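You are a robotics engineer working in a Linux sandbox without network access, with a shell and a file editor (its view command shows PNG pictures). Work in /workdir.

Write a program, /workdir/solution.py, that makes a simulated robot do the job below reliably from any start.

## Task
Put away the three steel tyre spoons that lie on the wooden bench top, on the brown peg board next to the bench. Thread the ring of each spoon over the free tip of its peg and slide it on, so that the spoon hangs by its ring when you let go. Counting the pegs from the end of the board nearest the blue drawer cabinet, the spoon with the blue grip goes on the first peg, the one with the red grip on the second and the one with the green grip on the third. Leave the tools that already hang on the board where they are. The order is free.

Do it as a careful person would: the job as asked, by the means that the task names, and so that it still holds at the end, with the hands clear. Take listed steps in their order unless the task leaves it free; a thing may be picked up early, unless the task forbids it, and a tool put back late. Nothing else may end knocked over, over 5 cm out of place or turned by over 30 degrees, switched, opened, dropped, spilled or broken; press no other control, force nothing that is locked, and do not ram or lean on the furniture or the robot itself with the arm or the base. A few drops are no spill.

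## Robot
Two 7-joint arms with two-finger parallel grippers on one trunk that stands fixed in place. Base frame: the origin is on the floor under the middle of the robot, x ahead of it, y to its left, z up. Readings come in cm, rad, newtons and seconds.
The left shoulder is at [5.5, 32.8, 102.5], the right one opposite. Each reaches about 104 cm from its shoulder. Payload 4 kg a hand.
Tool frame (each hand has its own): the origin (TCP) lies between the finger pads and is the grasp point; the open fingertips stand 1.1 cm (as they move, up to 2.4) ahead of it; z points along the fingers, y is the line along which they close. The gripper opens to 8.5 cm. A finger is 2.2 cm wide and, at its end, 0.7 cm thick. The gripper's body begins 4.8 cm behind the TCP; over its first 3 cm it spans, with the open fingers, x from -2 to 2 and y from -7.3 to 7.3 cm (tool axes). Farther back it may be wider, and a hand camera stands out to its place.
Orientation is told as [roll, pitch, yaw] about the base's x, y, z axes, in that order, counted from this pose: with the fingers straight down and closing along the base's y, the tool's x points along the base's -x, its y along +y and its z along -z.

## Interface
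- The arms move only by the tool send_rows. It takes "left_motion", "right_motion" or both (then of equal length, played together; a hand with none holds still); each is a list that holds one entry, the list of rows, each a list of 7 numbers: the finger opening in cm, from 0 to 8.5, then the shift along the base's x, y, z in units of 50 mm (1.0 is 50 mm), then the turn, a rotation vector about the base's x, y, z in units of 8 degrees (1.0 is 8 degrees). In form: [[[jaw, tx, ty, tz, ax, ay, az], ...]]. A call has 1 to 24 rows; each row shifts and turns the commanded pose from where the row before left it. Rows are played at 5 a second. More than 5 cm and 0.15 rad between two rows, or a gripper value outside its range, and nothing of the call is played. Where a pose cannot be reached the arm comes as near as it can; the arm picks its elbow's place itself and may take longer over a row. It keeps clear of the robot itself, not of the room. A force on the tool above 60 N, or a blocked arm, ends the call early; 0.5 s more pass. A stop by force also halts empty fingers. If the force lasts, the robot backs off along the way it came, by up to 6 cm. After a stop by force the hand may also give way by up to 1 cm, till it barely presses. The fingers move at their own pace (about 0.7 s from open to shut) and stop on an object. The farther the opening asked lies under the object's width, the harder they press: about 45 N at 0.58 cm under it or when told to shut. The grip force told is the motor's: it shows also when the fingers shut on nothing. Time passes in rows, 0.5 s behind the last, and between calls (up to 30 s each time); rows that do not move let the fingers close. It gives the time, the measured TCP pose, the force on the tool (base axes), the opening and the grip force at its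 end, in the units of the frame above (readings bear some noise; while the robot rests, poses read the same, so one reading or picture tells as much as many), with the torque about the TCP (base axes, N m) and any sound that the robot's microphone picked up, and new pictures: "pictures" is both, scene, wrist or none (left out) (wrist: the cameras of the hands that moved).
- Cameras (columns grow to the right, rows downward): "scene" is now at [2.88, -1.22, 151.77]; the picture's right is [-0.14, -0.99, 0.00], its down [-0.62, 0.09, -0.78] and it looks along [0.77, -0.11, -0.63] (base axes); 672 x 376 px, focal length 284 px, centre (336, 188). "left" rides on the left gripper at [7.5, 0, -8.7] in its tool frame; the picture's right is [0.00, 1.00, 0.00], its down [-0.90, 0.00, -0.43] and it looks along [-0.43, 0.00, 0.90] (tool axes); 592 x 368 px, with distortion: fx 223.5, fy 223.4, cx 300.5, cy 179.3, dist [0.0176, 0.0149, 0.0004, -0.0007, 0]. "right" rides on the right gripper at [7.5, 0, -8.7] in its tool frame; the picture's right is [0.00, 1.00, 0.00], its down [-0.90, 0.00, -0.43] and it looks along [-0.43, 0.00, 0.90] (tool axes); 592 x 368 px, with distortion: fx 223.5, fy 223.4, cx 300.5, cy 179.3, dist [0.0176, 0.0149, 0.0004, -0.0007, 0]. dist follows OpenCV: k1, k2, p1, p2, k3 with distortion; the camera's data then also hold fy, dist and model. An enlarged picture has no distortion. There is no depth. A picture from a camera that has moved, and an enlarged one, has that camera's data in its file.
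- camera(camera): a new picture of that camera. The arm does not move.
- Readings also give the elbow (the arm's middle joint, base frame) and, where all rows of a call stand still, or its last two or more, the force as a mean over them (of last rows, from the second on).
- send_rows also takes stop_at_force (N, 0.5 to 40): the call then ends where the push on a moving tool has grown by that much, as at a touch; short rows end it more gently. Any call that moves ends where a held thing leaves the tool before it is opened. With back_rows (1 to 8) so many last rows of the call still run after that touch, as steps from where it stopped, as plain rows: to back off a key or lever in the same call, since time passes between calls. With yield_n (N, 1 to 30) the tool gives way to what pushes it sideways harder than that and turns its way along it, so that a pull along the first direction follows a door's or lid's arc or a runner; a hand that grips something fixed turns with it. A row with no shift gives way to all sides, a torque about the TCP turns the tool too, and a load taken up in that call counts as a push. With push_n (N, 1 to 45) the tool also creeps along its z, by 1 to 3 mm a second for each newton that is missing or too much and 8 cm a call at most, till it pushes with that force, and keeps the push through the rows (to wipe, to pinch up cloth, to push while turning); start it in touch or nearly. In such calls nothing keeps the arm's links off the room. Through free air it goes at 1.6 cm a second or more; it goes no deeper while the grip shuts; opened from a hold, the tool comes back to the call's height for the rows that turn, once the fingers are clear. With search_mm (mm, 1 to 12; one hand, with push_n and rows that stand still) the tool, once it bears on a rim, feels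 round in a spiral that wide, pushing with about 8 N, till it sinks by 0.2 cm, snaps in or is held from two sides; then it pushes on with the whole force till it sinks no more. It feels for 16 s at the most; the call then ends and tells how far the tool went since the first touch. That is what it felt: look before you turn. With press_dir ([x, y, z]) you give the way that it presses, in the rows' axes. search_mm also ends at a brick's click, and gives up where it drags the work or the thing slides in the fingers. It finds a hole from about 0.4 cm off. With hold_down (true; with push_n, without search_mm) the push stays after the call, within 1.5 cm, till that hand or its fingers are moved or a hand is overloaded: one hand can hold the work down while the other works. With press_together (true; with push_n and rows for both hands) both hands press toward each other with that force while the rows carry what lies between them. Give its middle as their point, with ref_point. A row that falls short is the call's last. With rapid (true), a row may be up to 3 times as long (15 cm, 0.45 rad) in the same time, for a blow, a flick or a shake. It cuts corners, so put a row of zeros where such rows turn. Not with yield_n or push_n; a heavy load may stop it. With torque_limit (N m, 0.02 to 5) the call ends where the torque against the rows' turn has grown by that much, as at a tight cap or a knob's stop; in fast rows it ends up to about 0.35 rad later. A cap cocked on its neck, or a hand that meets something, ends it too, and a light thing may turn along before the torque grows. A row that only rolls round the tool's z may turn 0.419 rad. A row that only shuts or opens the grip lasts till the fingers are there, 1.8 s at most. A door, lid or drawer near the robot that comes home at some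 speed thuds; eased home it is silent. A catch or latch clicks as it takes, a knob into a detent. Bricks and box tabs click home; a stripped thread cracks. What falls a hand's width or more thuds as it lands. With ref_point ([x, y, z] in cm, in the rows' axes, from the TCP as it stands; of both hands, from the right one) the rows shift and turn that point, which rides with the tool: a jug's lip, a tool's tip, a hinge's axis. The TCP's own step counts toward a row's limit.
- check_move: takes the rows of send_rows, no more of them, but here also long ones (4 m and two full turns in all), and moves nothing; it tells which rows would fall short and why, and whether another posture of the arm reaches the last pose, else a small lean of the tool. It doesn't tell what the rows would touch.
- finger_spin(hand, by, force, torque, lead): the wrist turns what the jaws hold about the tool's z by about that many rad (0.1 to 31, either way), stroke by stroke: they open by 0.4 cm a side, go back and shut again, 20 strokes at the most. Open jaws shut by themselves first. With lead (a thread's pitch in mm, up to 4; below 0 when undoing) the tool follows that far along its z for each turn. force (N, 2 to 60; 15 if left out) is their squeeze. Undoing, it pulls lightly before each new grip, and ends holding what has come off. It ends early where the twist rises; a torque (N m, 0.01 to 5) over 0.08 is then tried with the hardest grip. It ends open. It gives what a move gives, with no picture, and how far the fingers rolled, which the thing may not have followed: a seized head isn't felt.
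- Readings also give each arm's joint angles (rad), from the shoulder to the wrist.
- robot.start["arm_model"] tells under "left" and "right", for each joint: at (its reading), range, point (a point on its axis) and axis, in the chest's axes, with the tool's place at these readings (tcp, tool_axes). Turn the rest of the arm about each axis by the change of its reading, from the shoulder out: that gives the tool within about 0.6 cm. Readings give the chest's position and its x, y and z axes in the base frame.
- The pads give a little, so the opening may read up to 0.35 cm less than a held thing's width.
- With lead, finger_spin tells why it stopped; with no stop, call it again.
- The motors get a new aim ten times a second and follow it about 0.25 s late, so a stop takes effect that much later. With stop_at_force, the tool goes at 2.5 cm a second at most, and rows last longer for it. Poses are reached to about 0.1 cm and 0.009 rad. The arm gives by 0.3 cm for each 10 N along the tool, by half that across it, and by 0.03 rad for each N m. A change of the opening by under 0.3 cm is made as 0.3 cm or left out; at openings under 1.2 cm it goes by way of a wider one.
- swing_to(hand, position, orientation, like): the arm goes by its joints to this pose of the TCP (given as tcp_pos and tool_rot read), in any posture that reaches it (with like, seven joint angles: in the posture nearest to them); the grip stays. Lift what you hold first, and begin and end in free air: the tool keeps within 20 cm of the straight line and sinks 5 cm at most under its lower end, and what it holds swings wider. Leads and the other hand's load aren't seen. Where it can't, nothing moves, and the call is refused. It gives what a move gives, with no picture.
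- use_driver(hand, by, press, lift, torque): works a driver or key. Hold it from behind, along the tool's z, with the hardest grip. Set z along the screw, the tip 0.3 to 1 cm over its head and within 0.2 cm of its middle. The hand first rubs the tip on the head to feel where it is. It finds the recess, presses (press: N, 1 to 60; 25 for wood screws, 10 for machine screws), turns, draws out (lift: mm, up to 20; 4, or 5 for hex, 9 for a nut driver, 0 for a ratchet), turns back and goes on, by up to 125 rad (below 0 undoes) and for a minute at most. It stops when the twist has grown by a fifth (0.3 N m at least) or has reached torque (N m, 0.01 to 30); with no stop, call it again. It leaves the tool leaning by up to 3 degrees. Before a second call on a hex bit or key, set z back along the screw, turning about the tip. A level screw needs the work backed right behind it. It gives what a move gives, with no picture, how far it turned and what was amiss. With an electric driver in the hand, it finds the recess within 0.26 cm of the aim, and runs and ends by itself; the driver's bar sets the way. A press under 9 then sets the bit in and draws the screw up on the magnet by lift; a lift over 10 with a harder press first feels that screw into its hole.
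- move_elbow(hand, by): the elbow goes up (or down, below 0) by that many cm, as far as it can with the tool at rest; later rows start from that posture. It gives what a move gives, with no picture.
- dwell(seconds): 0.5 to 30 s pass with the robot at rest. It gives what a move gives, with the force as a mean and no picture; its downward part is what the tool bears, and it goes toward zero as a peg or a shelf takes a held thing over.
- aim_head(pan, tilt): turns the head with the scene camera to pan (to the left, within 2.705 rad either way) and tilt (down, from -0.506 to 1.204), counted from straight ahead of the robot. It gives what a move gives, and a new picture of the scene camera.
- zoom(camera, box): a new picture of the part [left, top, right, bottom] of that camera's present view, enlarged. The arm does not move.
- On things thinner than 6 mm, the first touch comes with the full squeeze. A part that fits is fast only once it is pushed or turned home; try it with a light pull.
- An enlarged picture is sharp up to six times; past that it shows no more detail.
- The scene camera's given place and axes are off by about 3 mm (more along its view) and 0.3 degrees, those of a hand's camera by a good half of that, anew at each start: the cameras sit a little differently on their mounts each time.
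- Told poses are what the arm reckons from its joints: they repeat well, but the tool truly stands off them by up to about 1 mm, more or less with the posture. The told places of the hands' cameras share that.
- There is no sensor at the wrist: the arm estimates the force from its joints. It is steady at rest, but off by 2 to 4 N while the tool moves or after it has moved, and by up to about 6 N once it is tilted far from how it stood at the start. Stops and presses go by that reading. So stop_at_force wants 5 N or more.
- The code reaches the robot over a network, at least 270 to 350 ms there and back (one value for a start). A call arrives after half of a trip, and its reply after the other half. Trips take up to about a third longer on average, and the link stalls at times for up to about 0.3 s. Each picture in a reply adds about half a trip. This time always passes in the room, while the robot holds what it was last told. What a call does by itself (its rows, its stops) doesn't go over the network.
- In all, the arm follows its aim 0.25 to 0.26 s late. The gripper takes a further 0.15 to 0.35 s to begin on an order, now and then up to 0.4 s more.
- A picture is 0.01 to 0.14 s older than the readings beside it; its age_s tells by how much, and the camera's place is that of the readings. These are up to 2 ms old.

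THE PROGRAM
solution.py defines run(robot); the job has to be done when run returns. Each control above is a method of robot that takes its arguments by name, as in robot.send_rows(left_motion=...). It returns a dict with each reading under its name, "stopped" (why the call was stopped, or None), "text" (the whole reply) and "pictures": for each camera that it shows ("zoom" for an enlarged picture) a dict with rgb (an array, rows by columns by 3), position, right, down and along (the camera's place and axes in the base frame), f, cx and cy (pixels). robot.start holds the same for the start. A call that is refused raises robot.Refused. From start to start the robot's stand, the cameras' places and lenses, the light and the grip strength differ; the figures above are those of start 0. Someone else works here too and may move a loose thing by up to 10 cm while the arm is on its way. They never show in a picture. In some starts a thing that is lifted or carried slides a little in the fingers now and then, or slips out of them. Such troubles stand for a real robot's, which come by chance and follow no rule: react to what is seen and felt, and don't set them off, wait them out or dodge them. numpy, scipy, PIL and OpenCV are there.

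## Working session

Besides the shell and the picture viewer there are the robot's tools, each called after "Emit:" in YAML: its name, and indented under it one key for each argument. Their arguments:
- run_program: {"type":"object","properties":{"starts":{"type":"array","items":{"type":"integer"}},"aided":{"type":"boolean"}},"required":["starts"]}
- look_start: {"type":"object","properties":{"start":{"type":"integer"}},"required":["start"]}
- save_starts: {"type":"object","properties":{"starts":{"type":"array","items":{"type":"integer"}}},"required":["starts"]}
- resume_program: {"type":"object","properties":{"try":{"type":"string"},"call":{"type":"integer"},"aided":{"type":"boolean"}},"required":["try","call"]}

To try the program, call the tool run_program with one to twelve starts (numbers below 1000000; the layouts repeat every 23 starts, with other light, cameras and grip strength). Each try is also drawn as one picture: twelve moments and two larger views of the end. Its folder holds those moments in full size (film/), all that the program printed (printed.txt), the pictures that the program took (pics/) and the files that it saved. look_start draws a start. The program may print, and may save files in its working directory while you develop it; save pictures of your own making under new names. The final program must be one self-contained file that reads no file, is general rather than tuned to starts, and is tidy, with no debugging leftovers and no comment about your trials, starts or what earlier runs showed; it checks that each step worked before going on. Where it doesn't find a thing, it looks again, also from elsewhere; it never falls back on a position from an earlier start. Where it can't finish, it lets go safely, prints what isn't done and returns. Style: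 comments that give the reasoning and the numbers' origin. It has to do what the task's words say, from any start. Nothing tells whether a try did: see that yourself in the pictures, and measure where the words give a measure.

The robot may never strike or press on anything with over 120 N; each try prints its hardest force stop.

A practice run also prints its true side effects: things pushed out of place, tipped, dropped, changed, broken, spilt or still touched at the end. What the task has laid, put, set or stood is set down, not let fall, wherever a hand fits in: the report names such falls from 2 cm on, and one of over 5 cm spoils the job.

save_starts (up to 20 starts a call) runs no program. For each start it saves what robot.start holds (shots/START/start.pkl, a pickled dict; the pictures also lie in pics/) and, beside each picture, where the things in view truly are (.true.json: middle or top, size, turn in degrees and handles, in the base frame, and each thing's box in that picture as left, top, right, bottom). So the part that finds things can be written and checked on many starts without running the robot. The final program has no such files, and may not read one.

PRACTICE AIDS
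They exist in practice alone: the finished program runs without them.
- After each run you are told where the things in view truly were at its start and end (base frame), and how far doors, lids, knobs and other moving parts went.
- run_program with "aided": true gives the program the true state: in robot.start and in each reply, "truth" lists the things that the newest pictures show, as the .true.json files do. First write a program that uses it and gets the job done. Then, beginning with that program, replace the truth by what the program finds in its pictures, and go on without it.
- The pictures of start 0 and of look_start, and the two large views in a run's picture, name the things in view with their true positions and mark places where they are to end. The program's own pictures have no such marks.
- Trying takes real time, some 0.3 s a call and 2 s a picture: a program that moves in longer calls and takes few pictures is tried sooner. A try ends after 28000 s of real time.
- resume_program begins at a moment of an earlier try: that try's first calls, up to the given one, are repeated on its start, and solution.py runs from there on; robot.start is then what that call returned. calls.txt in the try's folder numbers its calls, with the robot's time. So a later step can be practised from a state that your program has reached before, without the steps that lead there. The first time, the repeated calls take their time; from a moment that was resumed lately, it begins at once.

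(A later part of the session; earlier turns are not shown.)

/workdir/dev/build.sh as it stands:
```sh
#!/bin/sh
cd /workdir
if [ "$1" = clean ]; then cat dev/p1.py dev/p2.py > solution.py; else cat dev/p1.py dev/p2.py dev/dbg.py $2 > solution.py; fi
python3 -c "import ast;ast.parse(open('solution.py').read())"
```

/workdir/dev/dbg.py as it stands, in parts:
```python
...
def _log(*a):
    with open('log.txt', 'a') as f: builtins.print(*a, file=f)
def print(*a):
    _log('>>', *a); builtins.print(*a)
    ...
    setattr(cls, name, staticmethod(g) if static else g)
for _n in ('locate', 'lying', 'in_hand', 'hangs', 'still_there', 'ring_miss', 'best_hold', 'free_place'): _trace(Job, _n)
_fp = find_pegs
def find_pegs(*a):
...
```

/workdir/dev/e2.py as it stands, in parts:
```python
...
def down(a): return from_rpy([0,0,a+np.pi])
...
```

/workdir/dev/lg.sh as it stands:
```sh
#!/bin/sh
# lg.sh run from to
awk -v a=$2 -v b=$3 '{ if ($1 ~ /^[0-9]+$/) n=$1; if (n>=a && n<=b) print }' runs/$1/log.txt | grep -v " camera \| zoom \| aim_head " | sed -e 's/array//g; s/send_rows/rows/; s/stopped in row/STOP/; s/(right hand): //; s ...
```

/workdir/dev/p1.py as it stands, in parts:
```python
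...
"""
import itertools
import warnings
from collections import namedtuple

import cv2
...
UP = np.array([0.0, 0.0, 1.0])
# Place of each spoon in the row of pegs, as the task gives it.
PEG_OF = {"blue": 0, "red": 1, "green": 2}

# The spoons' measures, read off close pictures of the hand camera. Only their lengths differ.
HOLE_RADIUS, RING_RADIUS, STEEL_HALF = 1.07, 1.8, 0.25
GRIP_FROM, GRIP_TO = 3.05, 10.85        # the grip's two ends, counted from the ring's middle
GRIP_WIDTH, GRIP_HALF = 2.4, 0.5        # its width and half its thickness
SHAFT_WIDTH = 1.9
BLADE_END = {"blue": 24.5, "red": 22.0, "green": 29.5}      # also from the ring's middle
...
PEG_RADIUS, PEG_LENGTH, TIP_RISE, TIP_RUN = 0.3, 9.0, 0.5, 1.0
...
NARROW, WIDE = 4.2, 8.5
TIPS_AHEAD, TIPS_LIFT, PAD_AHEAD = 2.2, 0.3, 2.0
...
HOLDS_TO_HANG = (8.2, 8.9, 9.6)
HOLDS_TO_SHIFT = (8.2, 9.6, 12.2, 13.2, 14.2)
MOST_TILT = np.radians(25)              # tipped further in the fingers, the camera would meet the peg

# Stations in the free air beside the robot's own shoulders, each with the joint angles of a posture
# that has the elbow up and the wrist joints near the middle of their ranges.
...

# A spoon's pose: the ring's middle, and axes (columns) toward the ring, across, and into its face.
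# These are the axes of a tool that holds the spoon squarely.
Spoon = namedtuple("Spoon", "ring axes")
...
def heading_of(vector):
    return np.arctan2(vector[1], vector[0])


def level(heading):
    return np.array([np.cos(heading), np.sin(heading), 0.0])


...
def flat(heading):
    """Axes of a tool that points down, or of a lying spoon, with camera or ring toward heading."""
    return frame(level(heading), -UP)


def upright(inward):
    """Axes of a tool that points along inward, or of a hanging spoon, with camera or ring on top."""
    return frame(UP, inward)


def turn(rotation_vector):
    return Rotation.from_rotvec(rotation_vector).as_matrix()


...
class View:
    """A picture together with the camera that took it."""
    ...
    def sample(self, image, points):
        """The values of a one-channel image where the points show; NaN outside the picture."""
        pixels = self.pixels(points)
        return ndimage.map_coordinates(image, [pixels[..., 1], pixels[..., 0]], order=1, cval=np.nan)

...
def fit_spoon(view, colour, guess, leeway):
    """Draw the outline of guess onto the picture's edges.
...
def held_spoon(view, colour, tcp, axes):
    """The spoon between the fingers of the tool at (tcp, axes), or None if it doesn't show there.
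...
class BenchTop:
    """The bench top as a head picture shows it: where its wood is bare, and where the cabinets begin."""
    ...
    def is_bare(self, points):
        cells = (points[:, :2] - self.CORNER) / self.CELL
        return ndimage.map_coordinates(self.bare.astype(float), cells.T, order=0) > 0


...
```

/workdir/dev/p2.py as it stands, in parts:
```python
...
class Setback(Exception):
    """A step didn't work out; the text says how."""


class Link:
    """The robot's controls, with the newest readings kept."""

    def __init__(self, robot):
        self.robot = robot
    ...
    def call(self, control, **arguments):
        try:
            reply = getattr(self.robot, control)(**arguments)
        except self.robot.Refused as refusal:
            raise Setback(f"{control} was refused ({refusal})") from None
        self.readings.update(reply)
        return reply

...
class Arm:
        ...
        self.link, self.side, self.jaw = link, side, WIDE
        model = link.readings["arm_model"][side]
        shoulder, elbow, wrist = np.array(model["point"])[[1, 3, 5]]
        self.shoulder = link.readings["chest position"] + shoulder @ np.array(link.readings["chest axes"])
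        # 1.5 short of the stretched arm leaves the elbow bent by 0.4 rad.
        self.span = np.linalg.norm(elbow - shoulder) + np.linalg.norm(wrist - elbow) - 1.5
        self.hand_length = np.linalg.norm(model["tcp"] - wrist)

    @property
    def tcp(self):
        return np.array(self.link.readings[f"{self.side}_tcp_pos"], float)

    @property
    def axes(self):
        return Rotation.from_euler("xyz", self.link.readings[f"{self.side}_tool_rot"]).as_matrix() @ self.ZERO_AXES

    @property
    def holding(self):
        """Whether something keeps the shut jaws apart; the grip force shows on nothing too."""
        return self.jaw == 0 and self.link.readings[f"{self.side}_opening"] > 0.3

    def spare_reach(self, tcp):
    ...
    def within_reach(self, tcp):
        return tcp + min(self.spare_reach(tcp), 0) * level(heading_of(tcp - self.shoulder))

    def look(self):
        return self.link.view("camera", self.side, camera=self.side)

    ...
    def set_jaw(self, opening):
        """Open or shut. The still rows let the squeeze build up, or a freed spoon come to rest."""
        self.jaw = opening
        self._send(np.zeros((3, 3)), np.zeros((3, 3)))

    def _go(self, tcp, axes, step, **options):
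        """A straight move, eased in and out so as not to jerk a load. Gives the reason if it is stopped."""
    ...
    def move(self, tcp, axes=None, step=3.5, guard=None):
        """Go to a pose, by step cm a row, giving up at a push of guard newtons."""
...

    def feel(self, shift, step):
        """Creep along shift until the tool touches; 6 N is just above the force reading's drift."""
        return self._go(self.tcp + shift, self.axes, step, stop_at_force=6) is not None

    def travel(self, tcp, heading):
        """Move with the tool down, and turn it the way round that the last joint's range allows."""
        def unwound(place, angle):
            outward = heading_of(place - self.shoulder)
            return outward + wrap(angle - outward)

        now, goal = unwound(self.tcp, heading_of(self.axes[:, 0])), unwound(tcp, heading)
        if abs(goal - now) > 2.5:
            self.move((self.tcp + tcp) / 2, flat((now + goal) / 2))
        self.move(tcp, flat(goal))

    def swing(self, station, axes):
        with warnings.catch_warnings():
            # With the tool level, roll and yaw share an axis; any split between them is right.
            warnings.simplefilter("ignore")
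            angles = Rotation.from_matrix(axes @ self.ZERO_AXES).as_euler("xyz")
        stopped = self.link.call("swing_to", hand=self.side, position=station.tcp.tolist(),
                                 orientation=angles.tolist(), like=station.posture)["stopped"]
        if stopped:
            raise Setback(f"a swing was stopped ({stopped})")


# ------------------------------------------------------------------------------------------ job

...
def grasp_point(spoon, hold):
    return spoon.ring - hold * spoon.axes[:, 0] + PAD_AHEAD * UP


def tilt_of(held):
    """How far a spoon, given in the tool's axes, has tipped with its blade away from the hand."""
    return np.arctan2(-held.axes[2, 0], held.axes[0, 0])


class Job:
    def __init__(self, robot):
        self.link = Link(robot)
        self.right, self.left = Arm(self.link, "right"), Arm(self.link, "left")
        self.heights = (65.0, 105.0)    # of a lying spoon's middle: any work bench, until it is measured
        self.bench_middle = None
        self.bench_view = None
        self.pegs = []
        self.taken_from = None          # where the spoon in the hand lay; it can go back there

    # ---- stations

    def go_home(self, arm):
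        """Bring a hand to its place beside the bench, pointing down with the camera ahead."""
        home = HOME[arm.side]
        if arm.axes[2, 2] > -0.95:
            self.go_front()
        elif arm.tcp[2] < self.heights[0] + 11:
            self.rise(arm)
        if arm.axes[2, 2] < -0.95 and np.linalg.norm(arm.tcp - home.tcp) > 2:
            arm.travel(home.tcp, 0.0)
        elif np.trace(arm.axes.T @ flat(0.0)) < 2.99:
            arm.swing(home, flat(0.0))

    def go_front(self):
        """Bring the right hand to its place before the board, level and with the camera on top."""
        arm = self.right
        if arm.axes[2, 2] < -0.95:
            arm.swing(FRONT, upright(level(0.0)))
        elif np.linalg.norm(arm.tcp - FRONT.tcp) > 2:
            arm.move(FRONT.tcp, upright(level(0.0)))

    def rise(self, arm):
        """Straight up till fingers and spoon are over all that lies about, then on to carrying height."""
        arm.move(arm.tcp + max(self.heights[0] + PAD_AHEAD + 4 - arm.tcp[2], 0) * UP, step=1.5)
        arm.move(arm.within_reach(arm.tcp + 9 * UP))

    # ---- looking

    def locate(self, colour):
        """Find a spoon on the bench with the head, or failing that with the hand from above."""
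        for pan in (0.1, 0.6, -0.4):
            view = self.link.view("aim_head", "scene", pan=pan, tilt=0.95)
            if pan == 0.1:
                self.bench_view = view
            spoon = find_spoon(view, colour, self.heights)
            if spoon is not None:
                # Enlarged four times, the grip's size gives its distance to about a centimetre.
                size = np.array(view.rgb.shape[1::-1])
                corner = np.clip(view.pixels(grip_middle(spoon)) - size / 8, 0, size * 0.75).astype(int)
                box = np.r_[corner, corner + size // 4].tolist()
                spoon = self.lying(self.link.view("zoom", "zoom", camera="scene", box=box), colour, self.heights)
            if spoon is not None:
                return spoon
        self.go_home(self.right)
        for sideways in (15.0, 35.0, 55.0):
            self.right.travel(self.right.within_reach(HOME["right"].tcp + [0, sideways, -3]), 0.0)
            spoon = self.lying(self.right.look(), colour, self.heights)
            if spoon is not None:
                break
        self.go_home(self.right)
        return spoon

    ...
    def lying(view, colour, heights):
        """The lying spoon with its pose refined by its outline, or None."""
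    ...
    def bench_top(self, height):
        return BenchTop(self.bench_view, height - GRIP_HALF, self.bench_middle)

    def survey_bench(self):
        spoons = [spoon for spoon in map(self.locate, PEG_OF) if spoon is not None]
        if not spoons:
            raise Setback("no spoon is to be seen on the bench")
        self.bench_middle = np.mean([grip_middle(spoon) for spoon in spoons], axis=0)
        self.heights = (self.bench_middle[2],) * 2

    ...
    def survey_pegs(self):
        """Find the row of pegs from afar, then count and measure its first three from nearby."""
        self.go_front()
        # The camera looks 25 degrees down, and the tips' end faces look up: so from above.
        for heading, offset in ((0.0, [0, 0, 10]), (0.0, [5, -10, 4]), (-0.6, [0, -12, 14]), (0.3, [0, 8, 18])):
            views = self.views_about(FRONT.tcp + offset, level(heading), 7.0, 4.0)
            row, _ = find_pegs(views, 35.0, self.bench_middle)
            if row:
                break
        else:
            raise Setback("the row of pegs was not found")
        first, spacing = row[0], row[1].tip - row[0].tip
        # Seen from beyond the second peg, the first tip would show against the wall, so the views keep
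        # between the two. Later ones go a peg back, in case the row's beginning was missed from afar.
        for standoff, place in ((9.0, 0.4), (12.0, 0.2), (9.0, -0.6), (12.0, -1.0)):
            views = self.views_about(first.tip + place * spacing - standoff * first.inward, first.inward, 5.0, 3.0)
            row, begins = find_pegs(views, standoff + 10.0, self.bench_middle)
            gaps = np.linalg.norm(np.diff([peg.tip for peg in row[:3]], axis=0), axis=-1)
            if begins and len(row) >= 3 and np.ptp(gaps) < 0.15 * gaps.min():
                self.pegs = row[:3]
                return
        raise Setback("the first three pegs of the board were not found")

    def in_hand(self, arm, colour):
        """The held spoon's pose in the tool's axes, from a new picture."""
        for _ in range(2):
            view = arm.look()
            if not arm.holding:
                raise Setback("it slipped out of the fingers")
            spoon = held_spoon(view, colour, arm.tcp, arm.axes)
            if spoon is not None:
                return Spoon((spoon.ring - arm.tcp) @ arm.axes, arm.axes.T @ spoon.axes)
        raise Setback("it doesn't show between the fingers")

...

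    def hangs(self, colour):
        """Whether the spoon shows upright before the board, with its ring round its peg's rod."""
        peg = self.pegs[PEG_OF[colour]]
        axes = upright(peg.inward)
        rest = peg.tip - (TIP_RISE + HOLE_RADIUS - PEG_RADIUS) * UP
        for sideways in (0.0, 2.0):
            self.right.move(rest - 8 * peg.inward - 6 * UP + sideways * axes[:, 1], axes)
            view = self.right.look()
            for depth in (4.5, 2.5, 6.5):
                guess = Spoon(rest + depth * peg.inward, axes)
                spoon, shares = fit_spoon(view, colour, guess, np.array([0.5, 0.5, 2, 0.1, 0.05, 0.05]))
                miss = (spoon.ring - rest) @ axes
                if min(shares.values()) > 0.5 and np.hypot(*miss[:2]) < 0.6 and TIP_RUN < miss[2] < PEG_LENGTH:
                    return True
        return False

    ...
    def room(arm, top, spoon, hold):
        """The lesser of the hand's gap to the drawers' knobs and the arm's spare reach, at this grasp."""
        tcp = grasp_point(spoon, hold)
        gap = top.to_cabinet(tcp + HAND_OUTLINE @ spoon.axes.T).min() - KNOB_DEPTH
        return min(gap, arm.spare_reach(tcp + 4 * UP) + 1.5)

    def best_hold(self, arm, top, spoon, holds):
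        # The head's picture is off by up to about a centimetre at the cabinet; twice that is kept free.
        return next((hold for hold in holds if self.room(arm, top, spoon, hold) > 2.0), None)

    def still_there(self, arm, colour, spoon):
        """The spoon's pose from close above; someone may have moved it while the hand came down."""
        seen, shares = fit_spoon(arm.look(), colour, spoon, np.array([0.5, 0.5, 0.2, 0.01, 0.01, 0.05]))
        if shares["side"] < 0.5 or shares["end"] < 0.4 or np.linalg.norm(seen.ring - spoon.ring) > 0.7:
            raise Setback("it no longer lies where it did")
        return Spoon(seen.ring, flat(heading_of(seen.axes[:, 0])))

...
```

```bash
cd /workdir && dev/lg.sh 009_start11 103 200 130 | grep -v "lying\|best_hold"; echo; grep -n -B3 "left the tool" runs/009_start3/log.txt | grep -v ">>\|still\|camera" | cut -c1-130
```

```text
103 rows r 196.7 [42.64, 22.11, 88.55] F [-1.4, 0.7, 0.4] w 2.39 35.8 q [ 0.92 1. -0.18 0.78 0.16 1.37 -1.05] 
104 rows r 198.3 [42.62, 22.07, 92.44] F [-1.4, -0.3, -2.2] w 2.39 35.6 q [ 0.93 0.97 -0.18 0.7 0.15 1.47 -1.04] 
105 rows r 199.9 [42.2, 21.46, 101.48] F [0.0, 0.7, 0.3] w 0.0 25.0 q [ 0.95 0.95 -0.17 0.45 0.14 1.74 -1.02] STOP 4 the held thin
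>> red spoon: a move was stopped (STOP 4 the held thing left the tool; the commanded pose is now the measured one)
106 rows r 202.0 [42.21, 21.46, 101.52] F [0.0, 0.8, 0.2] w 4.24 0.1 q [ 0.95 0.95 -0.17 0.45 0.14 1.74 -1.02] 
107 rows r 206.8 [40.04, -37.98, 114.96] F [-2.2, 0.6, 0.2] w 4.24 0.0 q [-0.05 0.07 0.12 1.45 -0.01 1.62 0.16] 
 locate ['red'] -> ('ring', ([50.28, 24.54, 86.62]), 'u', ([0.99, 0.16, 0. ]))
110 rows r 213.6 [41.6, 22.39, 100.53] F [-0.9, 1.3, 0.1] w 8.53 0.0 q [ 0.96 1. -0.19 0.39 0.16 1.77 -0.88] 
112 rows r 219.3 [42.06, 22.97, 89.96] F [-1.1, 1.2, 0.9] w 4.24 0.0 q [ 0.94 1. -0.18 0.71 0.16 1.43 -0.91] 
 still_there ['red'] -> ('ring', ([50.15, 24.29, 86.07]), 'u', ([0.99, 0.15, 0. ]))
114 rows r 221.1 [42.04, 23.1, 89.33] F [-1.2, 1.0, 0.2] w 4.24 0.0 q [ 0.94 1.01 -0.18 0.72 0.16 1.42 -0.91] 
115 rows r 223.9 [42.05, 23.08, 88.2] F [-0.9, -0.4, 1.7] w 4.24 0.5 q [ 0.94 1.02 -0.18 0.74 0.16 1.39 -0.91] STOP 10 the force o
116 rows r 225.1 [42.04, 23.11, 88.51] F [0.5, 0.5, 0.5] w 4.24 0.1 q [ 0.94 1.02 -0.18 0.74 0.16 1.39 -0.91] 
 still_there ['red'] -> ('ring', ([50.15, 24.3 , 86.02]), 'u', ([0.99, 0.15, 0. ]))
118 rows r 227.6 [42.05, 23.08, 88.5] F [0.5, 0.9, 0.0] w 2.39 36.0 q [ 0.94 1.02 -0.18 0.74 0.16 1.39 -0.91] 
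119 rows r 229.2 [42.08, 23.12, 92.59] F [-0.4, 0.6, 0.9] w 0.0 27.3 q [ 0.95 1. -0.18 0.65 0.15 1.5 -0.9 ] STOP 4 the held thing 
>> red spoon: a move was stopped (STOP 4 the held thing left the tool; the commanded pose is now the measured one)
120 rows r 231.2 [42.08, 23.15, 92.6] F [-0.6, 1.0, 0.3] w 4.24 0.1 q [ 0.95 1. -0.18 0.64 0.15 1.5 -0.9 ] 
121 rows r 232.4 [42.08, 23.14, 92.6] F [-0.6, 1.1, 0.4] w 4.24 0.1 q [ 0.95 1. -0.18 0.64 0.15 1.5 -0.9 ] 
122 rows r 234.1 [41.24, 21.93, 101.63] F [0.5, 0.5, -0.5] w 4.24 0.1 q [ 0.96 0.95 -0.17 0.45 0.14 1.74 -0.88] 
123 rows r 238.6 [40.0, -38.02, 114.9] F [0.3, 0.2, 0.3] w 4.24 0.1 q [-0.02 0.06 0.14 1.46 -0.01 1.61 0.16] 
 locate ['red'] -> ('ring', ([50.32, 24.69, 86.62]), 'u', ([0.99, 0.16, 0. ]))
126 rows r 245.5 [41.59, 22.39, 100.64] F [-0.5, 0.9, -0.2] w 8.53 0.1 q [ 0.96 0.99 -0.17 0.41 0.14 1.75 -0.87] 
128 rows r 251.2 [42.16, 23.12, 90.13] F [-0.8, -1.0, -0.2] w 4.24 0.0 q [ 0.95 1.01 -0.17 0.69 0.14 1.45 -0.9 ] 
 still_there ['red'] -> ('ring', ([50.17, 24.43, 86.03]), 'u', ([0.99, 0.15, 0. ]))
130 rows r 252.9 [42.06, 23.14, 89.21] F [-0.6, 0.1, -0.4] w 4.24 0.0 q [ 0.95 1.02 -0.16 0.7 0.14 1.43 -0.9 ] 
131 rows r 255.5 [42.06, 23.19, 88.21] F [0.3, -0.2, 1.0] w 4.24 0.1 q [ 0.95 1.03 -0.16 0.72 0.14 1.4 -0.9 ] STOP 9 the force on 
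132 rows r 256.9 [42.04, 23.21, 88.46] F [0.4, 1.0, -0.4] w 4.24 0.1 q [ 0.95 1.02 -0.16 0.72 0.14 1.41 -0.9 ] 
 still_there ['red'] -> ('ring', ([50.19, 24.43, 86.04]), 'u', ([0.99, 0.15, 0. ]))
134 rows r 259.5 [42.05, 23.2, 88.51] F [0.3, 0.6, 0.4] w 2.39 36.0 q [ 0.95 1.02 -0.16 0.72 0.14 1.41 -0.9 ] 
135 rows r 261.1 [42.06, 23.17, 92.52] F [0.6, 0.1, -2.0] w 2.39 36.0 q [ 0.96 1. -0.15 0.62 0.14 1.52 -0.9 ] 
136 rows r 262.9 [41.22, 21.99, 101.44] F [-1.3, 1.5, -2.3] w 2.39 36.0 q [ 0.97 0.96 -0.15 0.43 0.13 1.76 -0.88] 
 in_hand ['red'] -> ('ring', ([ 8.22, -0.11, 2.46]), 'u', ([ 1. , -0. , 0.02]))
138 rows r 268.2 [40.07, -37.9, 114.99] F [-0.9, 0.7, -1.4] w 2.39 35.6 q [ 0. 0.07 0.16 1.45 -0.01 1.62 0.16] 
>> red spoon: swing_to was refused (it found no way there; nothing moved)
 in_hand ['red'] -> ('ring', ([ 8.1 , -0.07, 2.51]), 'u', ([ 1. , -0. , 0.02]))
140 rows r 273.9 [42.03, 23.06, 92.44] F [-0.1, -0.4, -0.3] w 0.0 29.1 q [ 0.96 1. -0.15 0.64 0.12 1.51 -0.89] STOP 20 the held th
>> Not finished: a move was stopped (STOP 20 the held thing left the tool; the commanded pose is now the measured one)

61-46 send_rows r 83.8 [51.68, -7.95, 88.47] F [-0.9, -0.1, 1.1] w 2.4 19.8 q [ 0.49  0.65 -0.01  1.48  0.01  1.01 -0.5 ]  
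62:47 send_rows r 85.4 [51.69, -7.91, 92.6] F [-2.0, -1.0, 0.9] w 0.0 15.6 q [ 0.49  0.6  -0.01  1.42  0.01  1.12 -0.5 ] stopped i
--
98-71 send_rows r 133.4 [52.12, -17.2, 88.47] F [-1.6, -1.0, 0.4] w 2.4 19.9 q [ 0.34  0.58  0.01  1.61 -0.01  0.95 -0.17]  
99-72 send_rows r 135.1 [52.11, -17.24, 92.54] F [-1.2, 0.9, -2.8] w 2.4 19.6 q [ 0.33  0.53  0.01  1.55 -0.01  1.06 -0.17]  
100:73 send_rows r 136.8 [52.11, -17.23, 101.56] F [-0.1, -0.4, -1.1] w 0.0 16.8 q [ 0.33  0.45  0.01  1.37 -0.01  1.32 -0.17] sto
--
216-150 send_rows r 300.5 [42.65, 17.01, 88.54] F [-0.7, 0.9, 0.5] w 2.4 20.0 q [ 0.89  0.88 -0.1   1.02  0.08  1.25 -0.98]  
217:151 send_rows r 302.4 [42.6, 17.02, 92.49] F [-0.6, 0.1, 0.5] w 0.0 15.8 q [ 0.9   0.85 -0.1   0.95  0.07  1.35 -0.97] stopped
```

```bash
cd /workdir && for s in 7 9; do echo == $s; grep -n "locate \['blue\|free_place\|best_hold\|>>" runs/009_start$s/log.txt | sed -e 's/array//g' | cut -c1-130 | head -24; done; ls runs/009_start7 | head -50 | tr '\n' ' '
```

```text
== 7
6:    locate ['blue'] -> ('ring', ([55.11, -2.73, 86.89]), 'u', ([ 1., -0.,  0.]))
38:    locate ['blue'] -> ('ring', ([55.07, -2.73, 86.95]), 'u', ([ 1., -0.,  0.]))
39:    best_hold [] -> 8.2
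46:>> blue spoon: it no longer lies where it did
53:    locate ['blue'] -> ('ring', ([ 57.18, -10.25,  86.72]), 'u', ([0.99, 0.1 , 0.  ]))
54:    best_hold [] -> None
55:    best_hold [] -> 12.2
56:    free_place ['blue', 12.2] -> None
57:    best_hold [] -> 12.2
58:    free_place ['blue', 12.2] -> None
59:>> blue spoon: neither hand can get at it where it lies
63:    locate ['blue'] -> ('ring', ([ 57.18, -10.25,  86.72]), 'u', ([0.99, 0.1 , 0.  ]))
64:    best_hold [] -> None
65:    best_hold [] -> 12.2
66:    free_place ['blue', 12.2] -> None
67:    best_hold [] -> 12.2
68:    free_place ['blue', 12.2] -> None
69:>> blue spoon: neither hand can get at it where it lies
73:    locate ['blue'] -> ('ring', ([ 57.18, -10.25,  86.72]), 'u', ([0.99, 0.1 , 0.  ]))
74:    best_hold [] -> None
75:    best_hold [] -> 12.2
76:    free_place ['blue', 12.2] -> None
77:    best_hold [] -> 12.2
78:    free_place ['blue', 12.2] -> None
== 9
6:    locate ['blue'] -> ('ring', ([60.09, -7.73, 86.95]), 'u', ([ 1., -0.,  0.]))
38:    locate ['blue'] -> ('ring', ([60.15, -7.73, 86.89]), 'u', ([ 1., -0.,  0.]))
39:    best_hold [] -> 8.2
46:>> blue spoon: it no longer lies where it did
53:    locate ['blue'] -> ('ring', ([ 64.82, -14.12,  86.34]), 'u', ([1.  , 0.09, 0.  ]))
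54:    best_hold [] -> None
55:    best_hold [] -> 12.2
56:    free_place ['blue', 12.2] -> None
57:    best_hold [] -> 12.2
58:    free_place ['blue', 12.2] -> None
59:>> blue spoon: neither hand can get at it where it lies
63:    locate ['blue'] -> ('ring', ([ 64.82, -14.12,  86.34]), 'u', ([1.  , 0.09, 0.  ]))
64:    best_hold [] -> None
65:    best_hold [] -> 12.2
66:    free_place ['blue', 12.2] -> ('ring', ([60.82, -6.12, 86.34]), 'u', ([1.  , 0.09, 0.  ]))
90:    locate ['blue'] -> ('ring', ([60.64, -6.03, 86.6 ]), 'u', ([1.  , 0.09, 0.  ]))
91:    best_hold [] -> 8.2
138:    best_hold [] -> 8.2
186:    best_hold [] -> 8.2
240:>> The blue spoon hangs on peg 1.
241:>> The red spoon hangs on peg 2.
242:>> The green spoon hangs on peg 3.
003.pkl 004.pkl 005.pkl 006.pkl 007.pkl 008.pkl 011.pkl 013.pkl 015.pkl 017.pkl 019.pkl 021.pkl 023.pkl 025.pkl 027.pkl 028.pkl 031.pkl 033.pkl 037.pkl 038.pkl 039.pkl 040.pkl 041.pkl 042.pkl 043.pkl 044.pkl 045.pkl 046.pkl 047.pkl 048.pkl 050.pkl 052.pkl 056.pkl 060.pkl 063.pkl 065.pkl 067.pkl 069.pkl 072.pkl 076.pkl 078.pkl 079.pkl 082.pkl 084.pkl 088.pkl 092.pkl 095.pkl 097.pkl 099.pkl 101.pkl 
```

```bash
cd /workdir && dev/lg.sh 009_start11 26 29 140; cat > /tmp/bm.py <<'E'
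import sys,pickle,numpy as np,cv2
sys.path.insert(0,'/workdir/dev')
exec(open('/workdir/dev/p1.py').read())
ims=[]
for run,n in (('009_start7','037'),('009_start11','055'),('009_start9','037')):
    P=pickle.load(open(f'/workdir/runs/{run}/{n}.pkl','rb'))['pictures']
    v=View(P['scene']); t=BenchTop(v,86.0,np.array([42,3,86.5]))
    print(run,t.cabinet,t.toward_cabinet)
    cells=np.stack(np.indices(t.SHAPE),-1)*t.CELL+t.CORNER
    pts=np.concatenate([cells,np.full(t.SHAPE+(1,),86.)],-1)
    rgb=np.nan_to_num(np.stack([v.sample(v.rgb[...,c],pts) for c in range(3)],-1)).astype(np.uint8)
    m=rgb.copy(); m[t.bare]=(0,160,0)
    im=np.vstack([rgb[:140][::-1,::-1][:,40:220],m[:140][::-1,::-1][:,40:220]])
    ims.append(cv2.resize(im,None,fx=2.4,fy=2.4,interpolation=cv2.INTER_NEAREST))
cv2.imwrite('/tmp/m.png',np.hstack(ims)[...,::-1])
E
python3 /tmp/bm.py
```

```text
26 rows r 46.8 [49.9, -39.95, 131.95] F [-0.4, -0.8, -0.5] w 8.53 0.0 q [ 0.26 -0.45 0.44 2.27 0.51 -0.3 -0.3 ] 
 lying ['blue'] -> ('ring', ([59.54, -2.69, 87.2 ]), 'u', ([1., 0., 0.]))
 locate ['blue'] -> ('ring', ([59.54, -2.69, 87.2 ]), 'u', ([1., 0., 0.]))
 best_hold [] -> 8.2
>> blue spoon: swing_to was refused (it found no way there; nothing moved)
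29 swing_to r 55.7 [39.99, -38.03, 115.01] F [0.2, 2.1, 0.6] w 8.53 0.1 q [-0.09 0.07 0.07 1.45 -0.01 1.62 0.16] 
009_start7 63.5 [ 1. -0.  0.]
009_start11 68.5 [ 1. -0.  0.]
009_start9 69.0 [ 1. -0.  0.]
```

View /tmp/m.png

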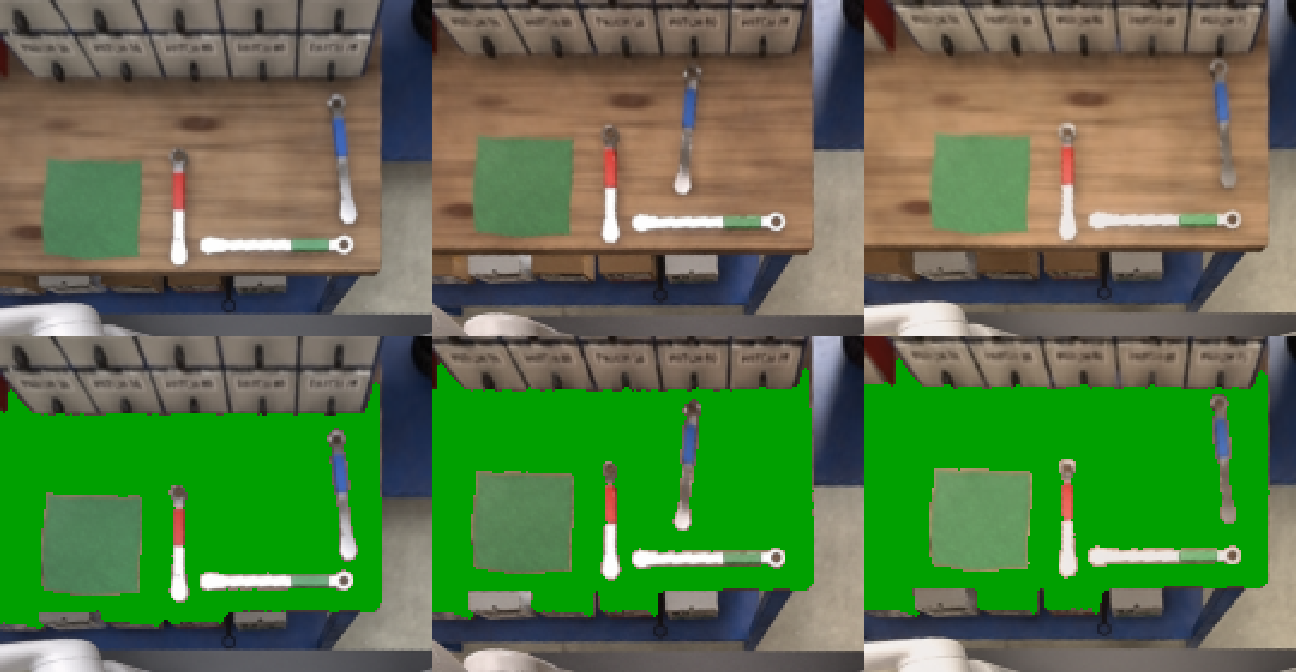

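```bash
cd /workdir && python3 - <<'E'
s=open('dev/p1.py').read()
s=s.replace("import itertools\nimport warnings\nfrom collections import namedtuple\n","import itertools\nfrom collections import namedtuple\nfrom contextlib import suppress\n")
a=s.index("# Stations in the free air"); b=s.index("# A spoon's pose:")
s=s[:a]+'''# Stations in the free air, set by the robot's own build: before each shoulder for a hand that points
# down, and higher up for the right hand when it is level. The joint angles are those of a posture
# that has the elbow up and outward, and the wrist joints near the middle of their ranges.
HOME = {"right": np.array([40.0, -38.0, 115.0]), "left": np.array([26.0, 52.0, 115.0])}
POSTURE = {"right": [-0.09, 0.07, 0.07, 1.45, 0.0, 1.62, 0.16], "left": [-0.6, 0.05, 0.0, 1.55, 0.0, 1.55, 0.6]}
FRONT = np.array([50.0, -40.0, 132.0])

'''+s[b:]
open('dev/p1.py','w').write(s)

s=open('dev/p2.py').read()
def rep(old,new,cnt=1):
    global s
    assert s.count(old)>=1,old
    if cnt==1: assert s.count(old)==1,old
    s=s.replace(old,new)
def cut(a,b,new):
    global s
    i=s.index(a); j=s.index(b,i)
    s=s[:i]+new+s[j:]
rep('''    """A step didn't work out; the text says how."""

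''','''    """A step didn't work out; the text says how."""


class Blocked(Setback):
    """A step can't work as things lie now, but may once another spoon is out of the way."""

''')
rep('''    @property
    def holding(self):''','''    @property
    def points_down(self):
        return self.axes[2, 2] < -0.95

    @property
    def holding(self):''')
cut('    def feel(self','    def travel(','''    def feel(self, shift, step, force=6):
        """Move along shift until the tool touches; 6 N is just above the force reading's drift."""
        return self._go(self.tcp + shift, self.axes, step, stop_at_force=force) is not None

''')
cut('    def swing(self','# ------------------------------------------------------------------------------------------ job','''    def is_at(self, tcp, axes):
        return np.linalg.norm(self.tcp - tcp) < 1.0 and np.trace(self.axes.T @ axes) > 2.99

    def take_posture(self):
        """Swing to the working posture. The planner may find no way to one pose, so others are offered."""
        for higher in (0, 1, 2, 3, 4, 5):
            with suppress(Setback):
                reply = self.link.call("swing_to", hand=self.side, position=(HOME[self.side] + higher * UP).tolist(),
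                                       orientation=[0.0, 0.0, 0.0], like=POSTURE[self.side])
                if not reply["stopped"]:
                    return
        raise Setback(f"the {self.side} arm didn't get to its working posture")


''')
rep('''        self.taken_from = None          # where the spoon in the hand lay; it can go back there
''','''        self.colour = None              # of the spoon being dealt with
        self.taken_from = None          # where it lay; it can go back there
        self.held = None                # its last known pose in the tool's axes
        self.waiting = list(ORDER)      # the spoons not yet seen to hang
''')
cut('    def go_home(self','    def rise(self','''    def go_home(self, arm):
        """Bring a hand to its place beside the bench, pointing down with the camera ahead."""
        if not arm.points_down:
            self.go_front()
            arm.move(HOME[arm.side], flat(0.0))
        elif not arm.is_at(HOME[arm.side], flat(0.0)):
            self.rise(arm)
            arm.travel(HOME[arm.side], 0.0)

    def go_front(self):
        """Bring the right hand to its place before the board, level and with the camera on top."""
        if self.right.points_down:
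            self.go_home(self.right)
        if not self.right.is_at(FRONT, upright(level(0.0))):
            self.right.move(FRONT, upright(level(0.0)))

''')
cut('    def rise(self','    # ---- looking','''    def rise(self, arm):
        """Straight up till fingers and spoon are over all that lies about, then on to carrying height."""
        above_grasp = arm.tcp[2] - self.heights[0] - PAD_AHEAD
        if above_grasp < 3:
            arm.move(arm.tcp + (4 - above_grasp) * UP, step=1.5)
        if above_grasp < 10:
            arm.move(arm.within_reach(arm.tcp + (13 - max(above_grasp, 4)) * UP))

''')
rep('HOME["right"].tcp +','HOME["right"] +')
rep('FRONT.tcp + offset','FRONT + offset')
cut('    def in_hand(self','    def hangs(self','''    def look_in_hand(self, arm):
        """Measure anew how the spoon sits in the fingers."""
        for _ in range(2):
            view = arm.look()
            if not arm.holding:
                raise Setback("it slipped out of the fingers")
            spoon = held_spoon(view, self.colour, arm.tcp, arm.axes)
            if spoon is not None:
                self.held = Spoon((spoon.ring - arm.tcp) @ arm.axes, arm.axes.T @ spoon.axes)
                return
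        raise Setback("it doesn't show between the fingers")

    def check_hold(self):
        """Measure the spoon in the right hand, and make sure it can still be hung as it sits there."""
        self.look_in_hand(self.right)
        # With the ring under 4 from the pads, fingers and peg would come within a centimetre or two.
        if abs(tilt_of(self.held)) > MOST_TILT or not 4.0 < self.held.ring[0] < 11.0:
            raise Setback("it has slid too far in the fingers")

''')
i=s.index('    def still_there(self')
s=s[:i]+'''    def still_there(self, arm, spoon):
        """The spoon's pose from close above; someone may have moved it while the hand came down."""
        seen, shares = fit_spoon(arm.look(), self.colour, spoon, np.array([0.5, 0.5, 0.2, 0.01, 0.01, 0.05]))
        if shares["side"] < 0.5 or shares["end"] < 0.4 or np.linalg.norm(seen.ring - spoon.ring) > 0.7:
            raise Setback("it no longer lies where it did")
        return Spoon(seen.ring, flat(heading_of(seen.axes[:, 0])))

    def grasp(self, arm, spoon, hold):
        """Come down on a lying spoon, looking on the way, and shut the fingers on it."""
        self.go_home(arm)
        for _ in range(3):
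            arm.travel(arm.within_reach(grasp_point(spoon, hold) + 12 * UP), heading_of(spoon.axes[:, 0]))
            expected, spoon = spoon, self.lying(arm.look(), self.colour, (spoon.ring[2] - 4, spoon.ring[2] + 4))
            if spoon is None:
                raise Setback("it doesn't show under the hand")
            self.heights = (spoon.ring[2],) * 2
            if self.room(arm, self.bench_top(spoon.ring[2]), spoon, hold) < 0.7:
                raise Setback("it now lies where this grasp has no room")
            if np.linalg.norm(spoon.ring - expected.ring) < 2.5:
                break
        # At 2 above the grasp the fingertips still clear anything that lies flat on the bench.
        arm.jaw = NARROW
        arm.move(grasp_point(spoon, hold) + 2 * UP, spoon.axes, guard=15)
        spoon = self.still_there(arm, spoon)
        arm.move(grasp_point(spoon, hold) + 1.2 * UP, spoon.axes)
        # A grip is only 1 thick, so the bench's height is taken by touch. The picture has it to 0.5.
        touched = arm.feel(-2.6 * UP, 0.2)
        height = arm.tcp[2] - TIPS_AHEAD + GRIP_HALF
        if not touched or abs(height - spoon.ring[2]) > 0.9:
            raise Setback("the fingertips didn't meet the bench beside it")
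        arm.move(arm.tcp + TIPS_LIFT * UP)
        spoon = self.still_there(arm, spoon)
        self.heights = (height,) * 2
        self.taken_from = Spoon(np.r_[spoon.ring[:2], height], spoon.axes)
        self.held = Spoon(np.array([hold, 0, PAD_AHEAD]), np.eye(3))
        arm.set_jaw(0.0)
        if not SHAFT_WIDTH - 0.4 < self.link.readings[f"{arm.side}_opening"] < GRIP_WIDTH + 0.4:
            arm.set_jaw(NARROW)
            raise Setback("the fingers didn't shut on it")

    def lay_down(self, arm):
        """Set the held spoon down where it lay, blade first if it has tipped, and let go."""
        if not arm.points_down:
            self.go_home(arm)
        with suppress(Setback):
            self.look_in_hand(arm)
        place, tilt = self.taken_from, max(tilt_of(self.held), 0)
        hold = self.held.ring[0] / np.cos(tilt)
        tcp = grasp_point(place, hold)
        # The blade lands on its own spot, and the spoon swivels level about it as the hand sinks.
        overhang = BLADE_END[self.colour] - hold
        blade_down = tcp + overhang * (np.sin(tilt) * UP - (1 - np.cos(tilt)) * place.axes[:, 0])
        arm.travel(arm.within_reach(blade_down + 4 * UP), heading_of(place.axes[:, 0]))
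        for aim, step, force in ((blade_down + UP, 1.0, 15), (tcp + 0.8 * UP, 1.0, 15), (tcp - 0.7 * UP, 0.2, 6)):
            if arm.feel(aim - arm.tcp, step, force):
                break
        arm.set_jaw(NARROW)

    def free_place(self, arm, top, spoon, hold):
        """The nearest bare place to which arm can move the spoon for the right hand to take it well."""
        length = BLADE_END[self.colour]
        footprint = np.array([[-along, across, 0] for along in np.arange(-2, length + 1)
                              for across in (-3, -1.5, 0, 1.5, 3)])
        shifts = [np.array([x, y, 0.0]) for x in range(-25, 26) for y in range(-30, 31)]
        for shift in sorted(shifts, key=np.linalg.norm):
            place = Spoon(spoon.ring + shift, spoon.axes)
            if self.room(self.right, top, place, HOLDS_TO_HANG[0]) < 2.5 or self.room(arm, top, place, hold) < 2.0:
                continue
            points = place.ring + footprint @ spoon.axes.T
            along, across, _ = ((spoon.ring - points) @ spoon.axes).T
            its_own = (np.abs(across) < 2.6) & (along > -2.8) & (along < length + 1)
            if np.all(top.is_bare(points) | its_own):
                return place
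        return None

    def shift(self, top, spoon):
        """Move a spoon that lies too near the drawers, or too far left, to where it can be taken."""
        for arm in (self.right, self.left):
            hold = self.best_hold(arm, top, spoon, HOLDS_TO_SHIFT)
            place = hold and self.free_place(arm, top, spoon, hold)
            if place:
                break
        else:
            raise Blocked("there is no room to take it where it lies, nor to move it")
        self.go_home(self.right)
        if arm is self.left:
            arm.take_posture()
        self.grasp(arm, spoon, hold)
        # A centimetre and a half clears the bench, and stays under the lowest knobs.
        arm.move(arm.tcp + 1.5 * UP, step=1.0)
        arm.move(arm.tcp + place.ring - spoon.ring, step=1.5)
        self.taken_from = Spoon(self.taken_from.ring + place.ring - spoon.ring, spoon.axes)
        arm.feel(-2.2 * UP, 0.2)
        arm.set_jaw(NARROW)
        self.clear_away()

    def fetch(self):
        """Pick the spoon off the bench with the right hand and hold it up before the board."""
        for _ in range(3):
            spoon = self.locate(self.colour)
            if spoon is None:
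                raise Blocked("it isn't to be seen on the bench")
            top = self.bench_top(spoon.ring[2])
            hold = self.best_hold(self.right, top, spoon, HOLDS_TO_HANG)
            if hold:
                break
            self.shift(top, spoon)
        else:
            raise Setback("it couldn't be brought within reach")
        self.grasp(self.right, spoon, hold)
        self.rise(self.right)
        self.check_hold()
        self.go_front()

    def clear_away(self):
        """Whatever state a step ended in: leave the hands empty, open and off the bench."""
        for arm in (self.left, self.right):
            # The spoon may slip out on its way down, too; that ends the move, and the rest is done anew.
            for _ in range(3):
                try:
                    if arm.holding:
                        self.lay_down(arm)
                    if arm.jaw < NARROW:
                        arm.set_jaw(NARROW)
                    self.go_home(arm)
                    break
                except Setback as setback:
                    print(f"While clearing the {arm.side} hand: {setback}")
            else:
                raise Setback(f"the {arm.side} hand couldn't be cleared")
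            arm.jaw = WIDE

    # ---- at the board

    def bring_ring(self, peg, place, **options):
        """Put the ring's middle at place with the spoon upright, however it sits in the fingers."""
        axes = upright(peg.inward) @ turn([0, -tilt_of(self.held), 0])
        self.right.move(place - axes @ self.held.ring, axes, **options)

    def ring_miss(self, peg, place):
        """Where the ring is from place: upward, sideways and toward the board."""
        return (self.right.tcp + self.right.axes @ self.held.ring - place) @ upright(peg.inward)

    def thread(self, peg):
        """Pass the ring over the peg's tip, slide it to the middle of the rod and lower it onto it."""
        # Midway between the heights of tip and rod, the hole clears both by 0.5.
        entry = peg.tip - TIP_RISE / 2 * UP
        before, behind = entry - 2.0 * peg.inward, entry + 2.0 * peg.inward
        middle = peg.tip - TIP_RISE * UP + PEG_LENGTH / 2 * peg.inward
        play = HOLE_RADIUS - PEG_RADIUS
        self.check_hold()
        self.bring_ring(peg, entry - 8.0 * peg.inward)
        self.check_hold()
        for _ in range(6):
            self.bring_ring(peg, before, step=1.5)
            self.check_hold()
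            if np.hypot(*self.ring_miss(peg, before)[:2]) > 0.25:
                continue
            try:
                self.bring_ring(peg, behind, step=0.5, guard=7)
            except Setback as setback:
                print(f"{self.colour} spoon, at the peg's tip: {setback}")
            # A ring that meets the tip may tip back in the fingers unfelt, so the picture decides.
            self.check_hold()
            miss = self.ring_miss(peg, behind)
            if np.hypot(*miss[:2]) < play + 0.4 and miss[2] > -1.0:
                break
            self.right.move(self.right.tcp - 3.0 * peg.inward, step=0.5)
            self.check_hold()
        else:
            raise Setback("its ring didn't go over the peg's tip")
        self.bring_ring(peg, middle, step=0.5, guard=10)
        borne = self.right.feel(-(play + 0.7) * UP, 0.1)
        self.look_in_hand(self.right)
        miss = self.ring_miss(peg, middle - play * UP)
        if np.hypot(*miss[:2]) > (0.6 if borne else 0.35) or abs(miss[2]) > 2.5:
            raise Setback("its ring didn't come to rest on the peg")

    def unthread(self, peg):
        """Draw the held spoon back from the board, lifting its ring over the tip if it is on the peg."""
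        with suppress(Setback):
            self.look_in_hand(self.right)
        miss = self.ring_miss(peg, peg.tip - TIP_RISE / 2 * UP)
        if miss[2] > -5.0:
            self.right.move(self.right.tcp - upright(peg.inward)[:, :2] @ miss[:2], step=0.3)
            self.right.move(self.right.tcp - (miss[2] + 5.0) * peg.inward, step=0.5, guard=15)

    def hang(self):
        peg = self.pegs[PEG_OF[self.colour]]
        try:
            self.thread(peg)
        except Setback as setback:
            if self.right.holding:
                self.unthread(peg)
                raise
            # It may have come loose with its ring already on the peg.
            print(f"{self.colour} spoon: {setback}")
        self.right.set_jaw(NARROW)
        self.right.move(self.right.tcp - 4 * peg.inward, step=1.0)
        self.right.jaw = WIDE
        if not self.hangs(self.colour):
            raise Setback("it doesn't hang on its peg")
        self.waiting.remove(self.colour)

    def put_away(self, colour):
        """Hang one spoon, beginning afresh from a new look at the bench after each setback."""
        self.colour = colour
        for _ in range(6):
            try:
                self.fetch()
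                self.hang()
                break
            except Setback as setback:
                print(f"{colour} spoon: {setback}")
                self.clear_away()
                if isinstance(setback, Blocked):
                    break
        self.go_front()

    def do(self):
        # The left hand only helps out, and keeps out of the right one's way and the head's view.
        self.left.move(HOME["left"], flat(0.0))
        self.right.take_posture()
        self.survey_bench()
        self.survey_pegs()
        self.go_front()
        # A spoon that is hemmed in gets its turn again when the others are off the bench.
        for _ in range(len(ORDER) + 1):
            for colour in list(self.waiting):
                self.put_away(colour)
            self.waiting = [colour for colour in ORDER if not self.hangs(colour)]
            self.go_front()
            if not self.waiting:
                break


def run(robot):
    job = Job(robot)
    try:
        job.do()
    except Setback as setback:
        print(f"Giving up: {setback}")
        with suppress(Setback):
            job.clear_away()
    for colour in PEG_OF:
        print(f"Not done: the {colour} spoon is not on its peg." if colour in job.waiting
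              else f"The {colour} spoon hangs on peg {PEG_OF[colour] + 1}.")
'''
open('dev/p2.py','w').write(s)

s=open('dev/p1.py').read()
s=s.replace('''PEG_OF = {"blue": 0, "red": 1, "green": 2}
''','''PEG_OF = {"blue": 0, "red": 1, "green": 2}
# The order is free. Blue goes first since its blade may lie where a finger has to go for the green one.
ORDER = ("blue", "green", "red")
''')
open('dev/p1.py','w').write(s)
s=open('dev/dbg.py').read()
s=s.replace("'in_hand', ","").replace("_fp = find_pegs","""_lih = Job.look_in_hand
def _l(self, arm):
    _lih(self, arm); _log('    in_hand', self.held.ring, 'tilt %.1f' % np.degrees(tilt_of(self.held)))
Job.look_in_hand = _l
_fp = find_pegs""")
open('dev/dbg.py','w').write(s)
E
dev/build.sh; python3 -m pyflakes solution.py 2>/dev/null | head; python3 -c "import solution"
```

```text
(no output)
```

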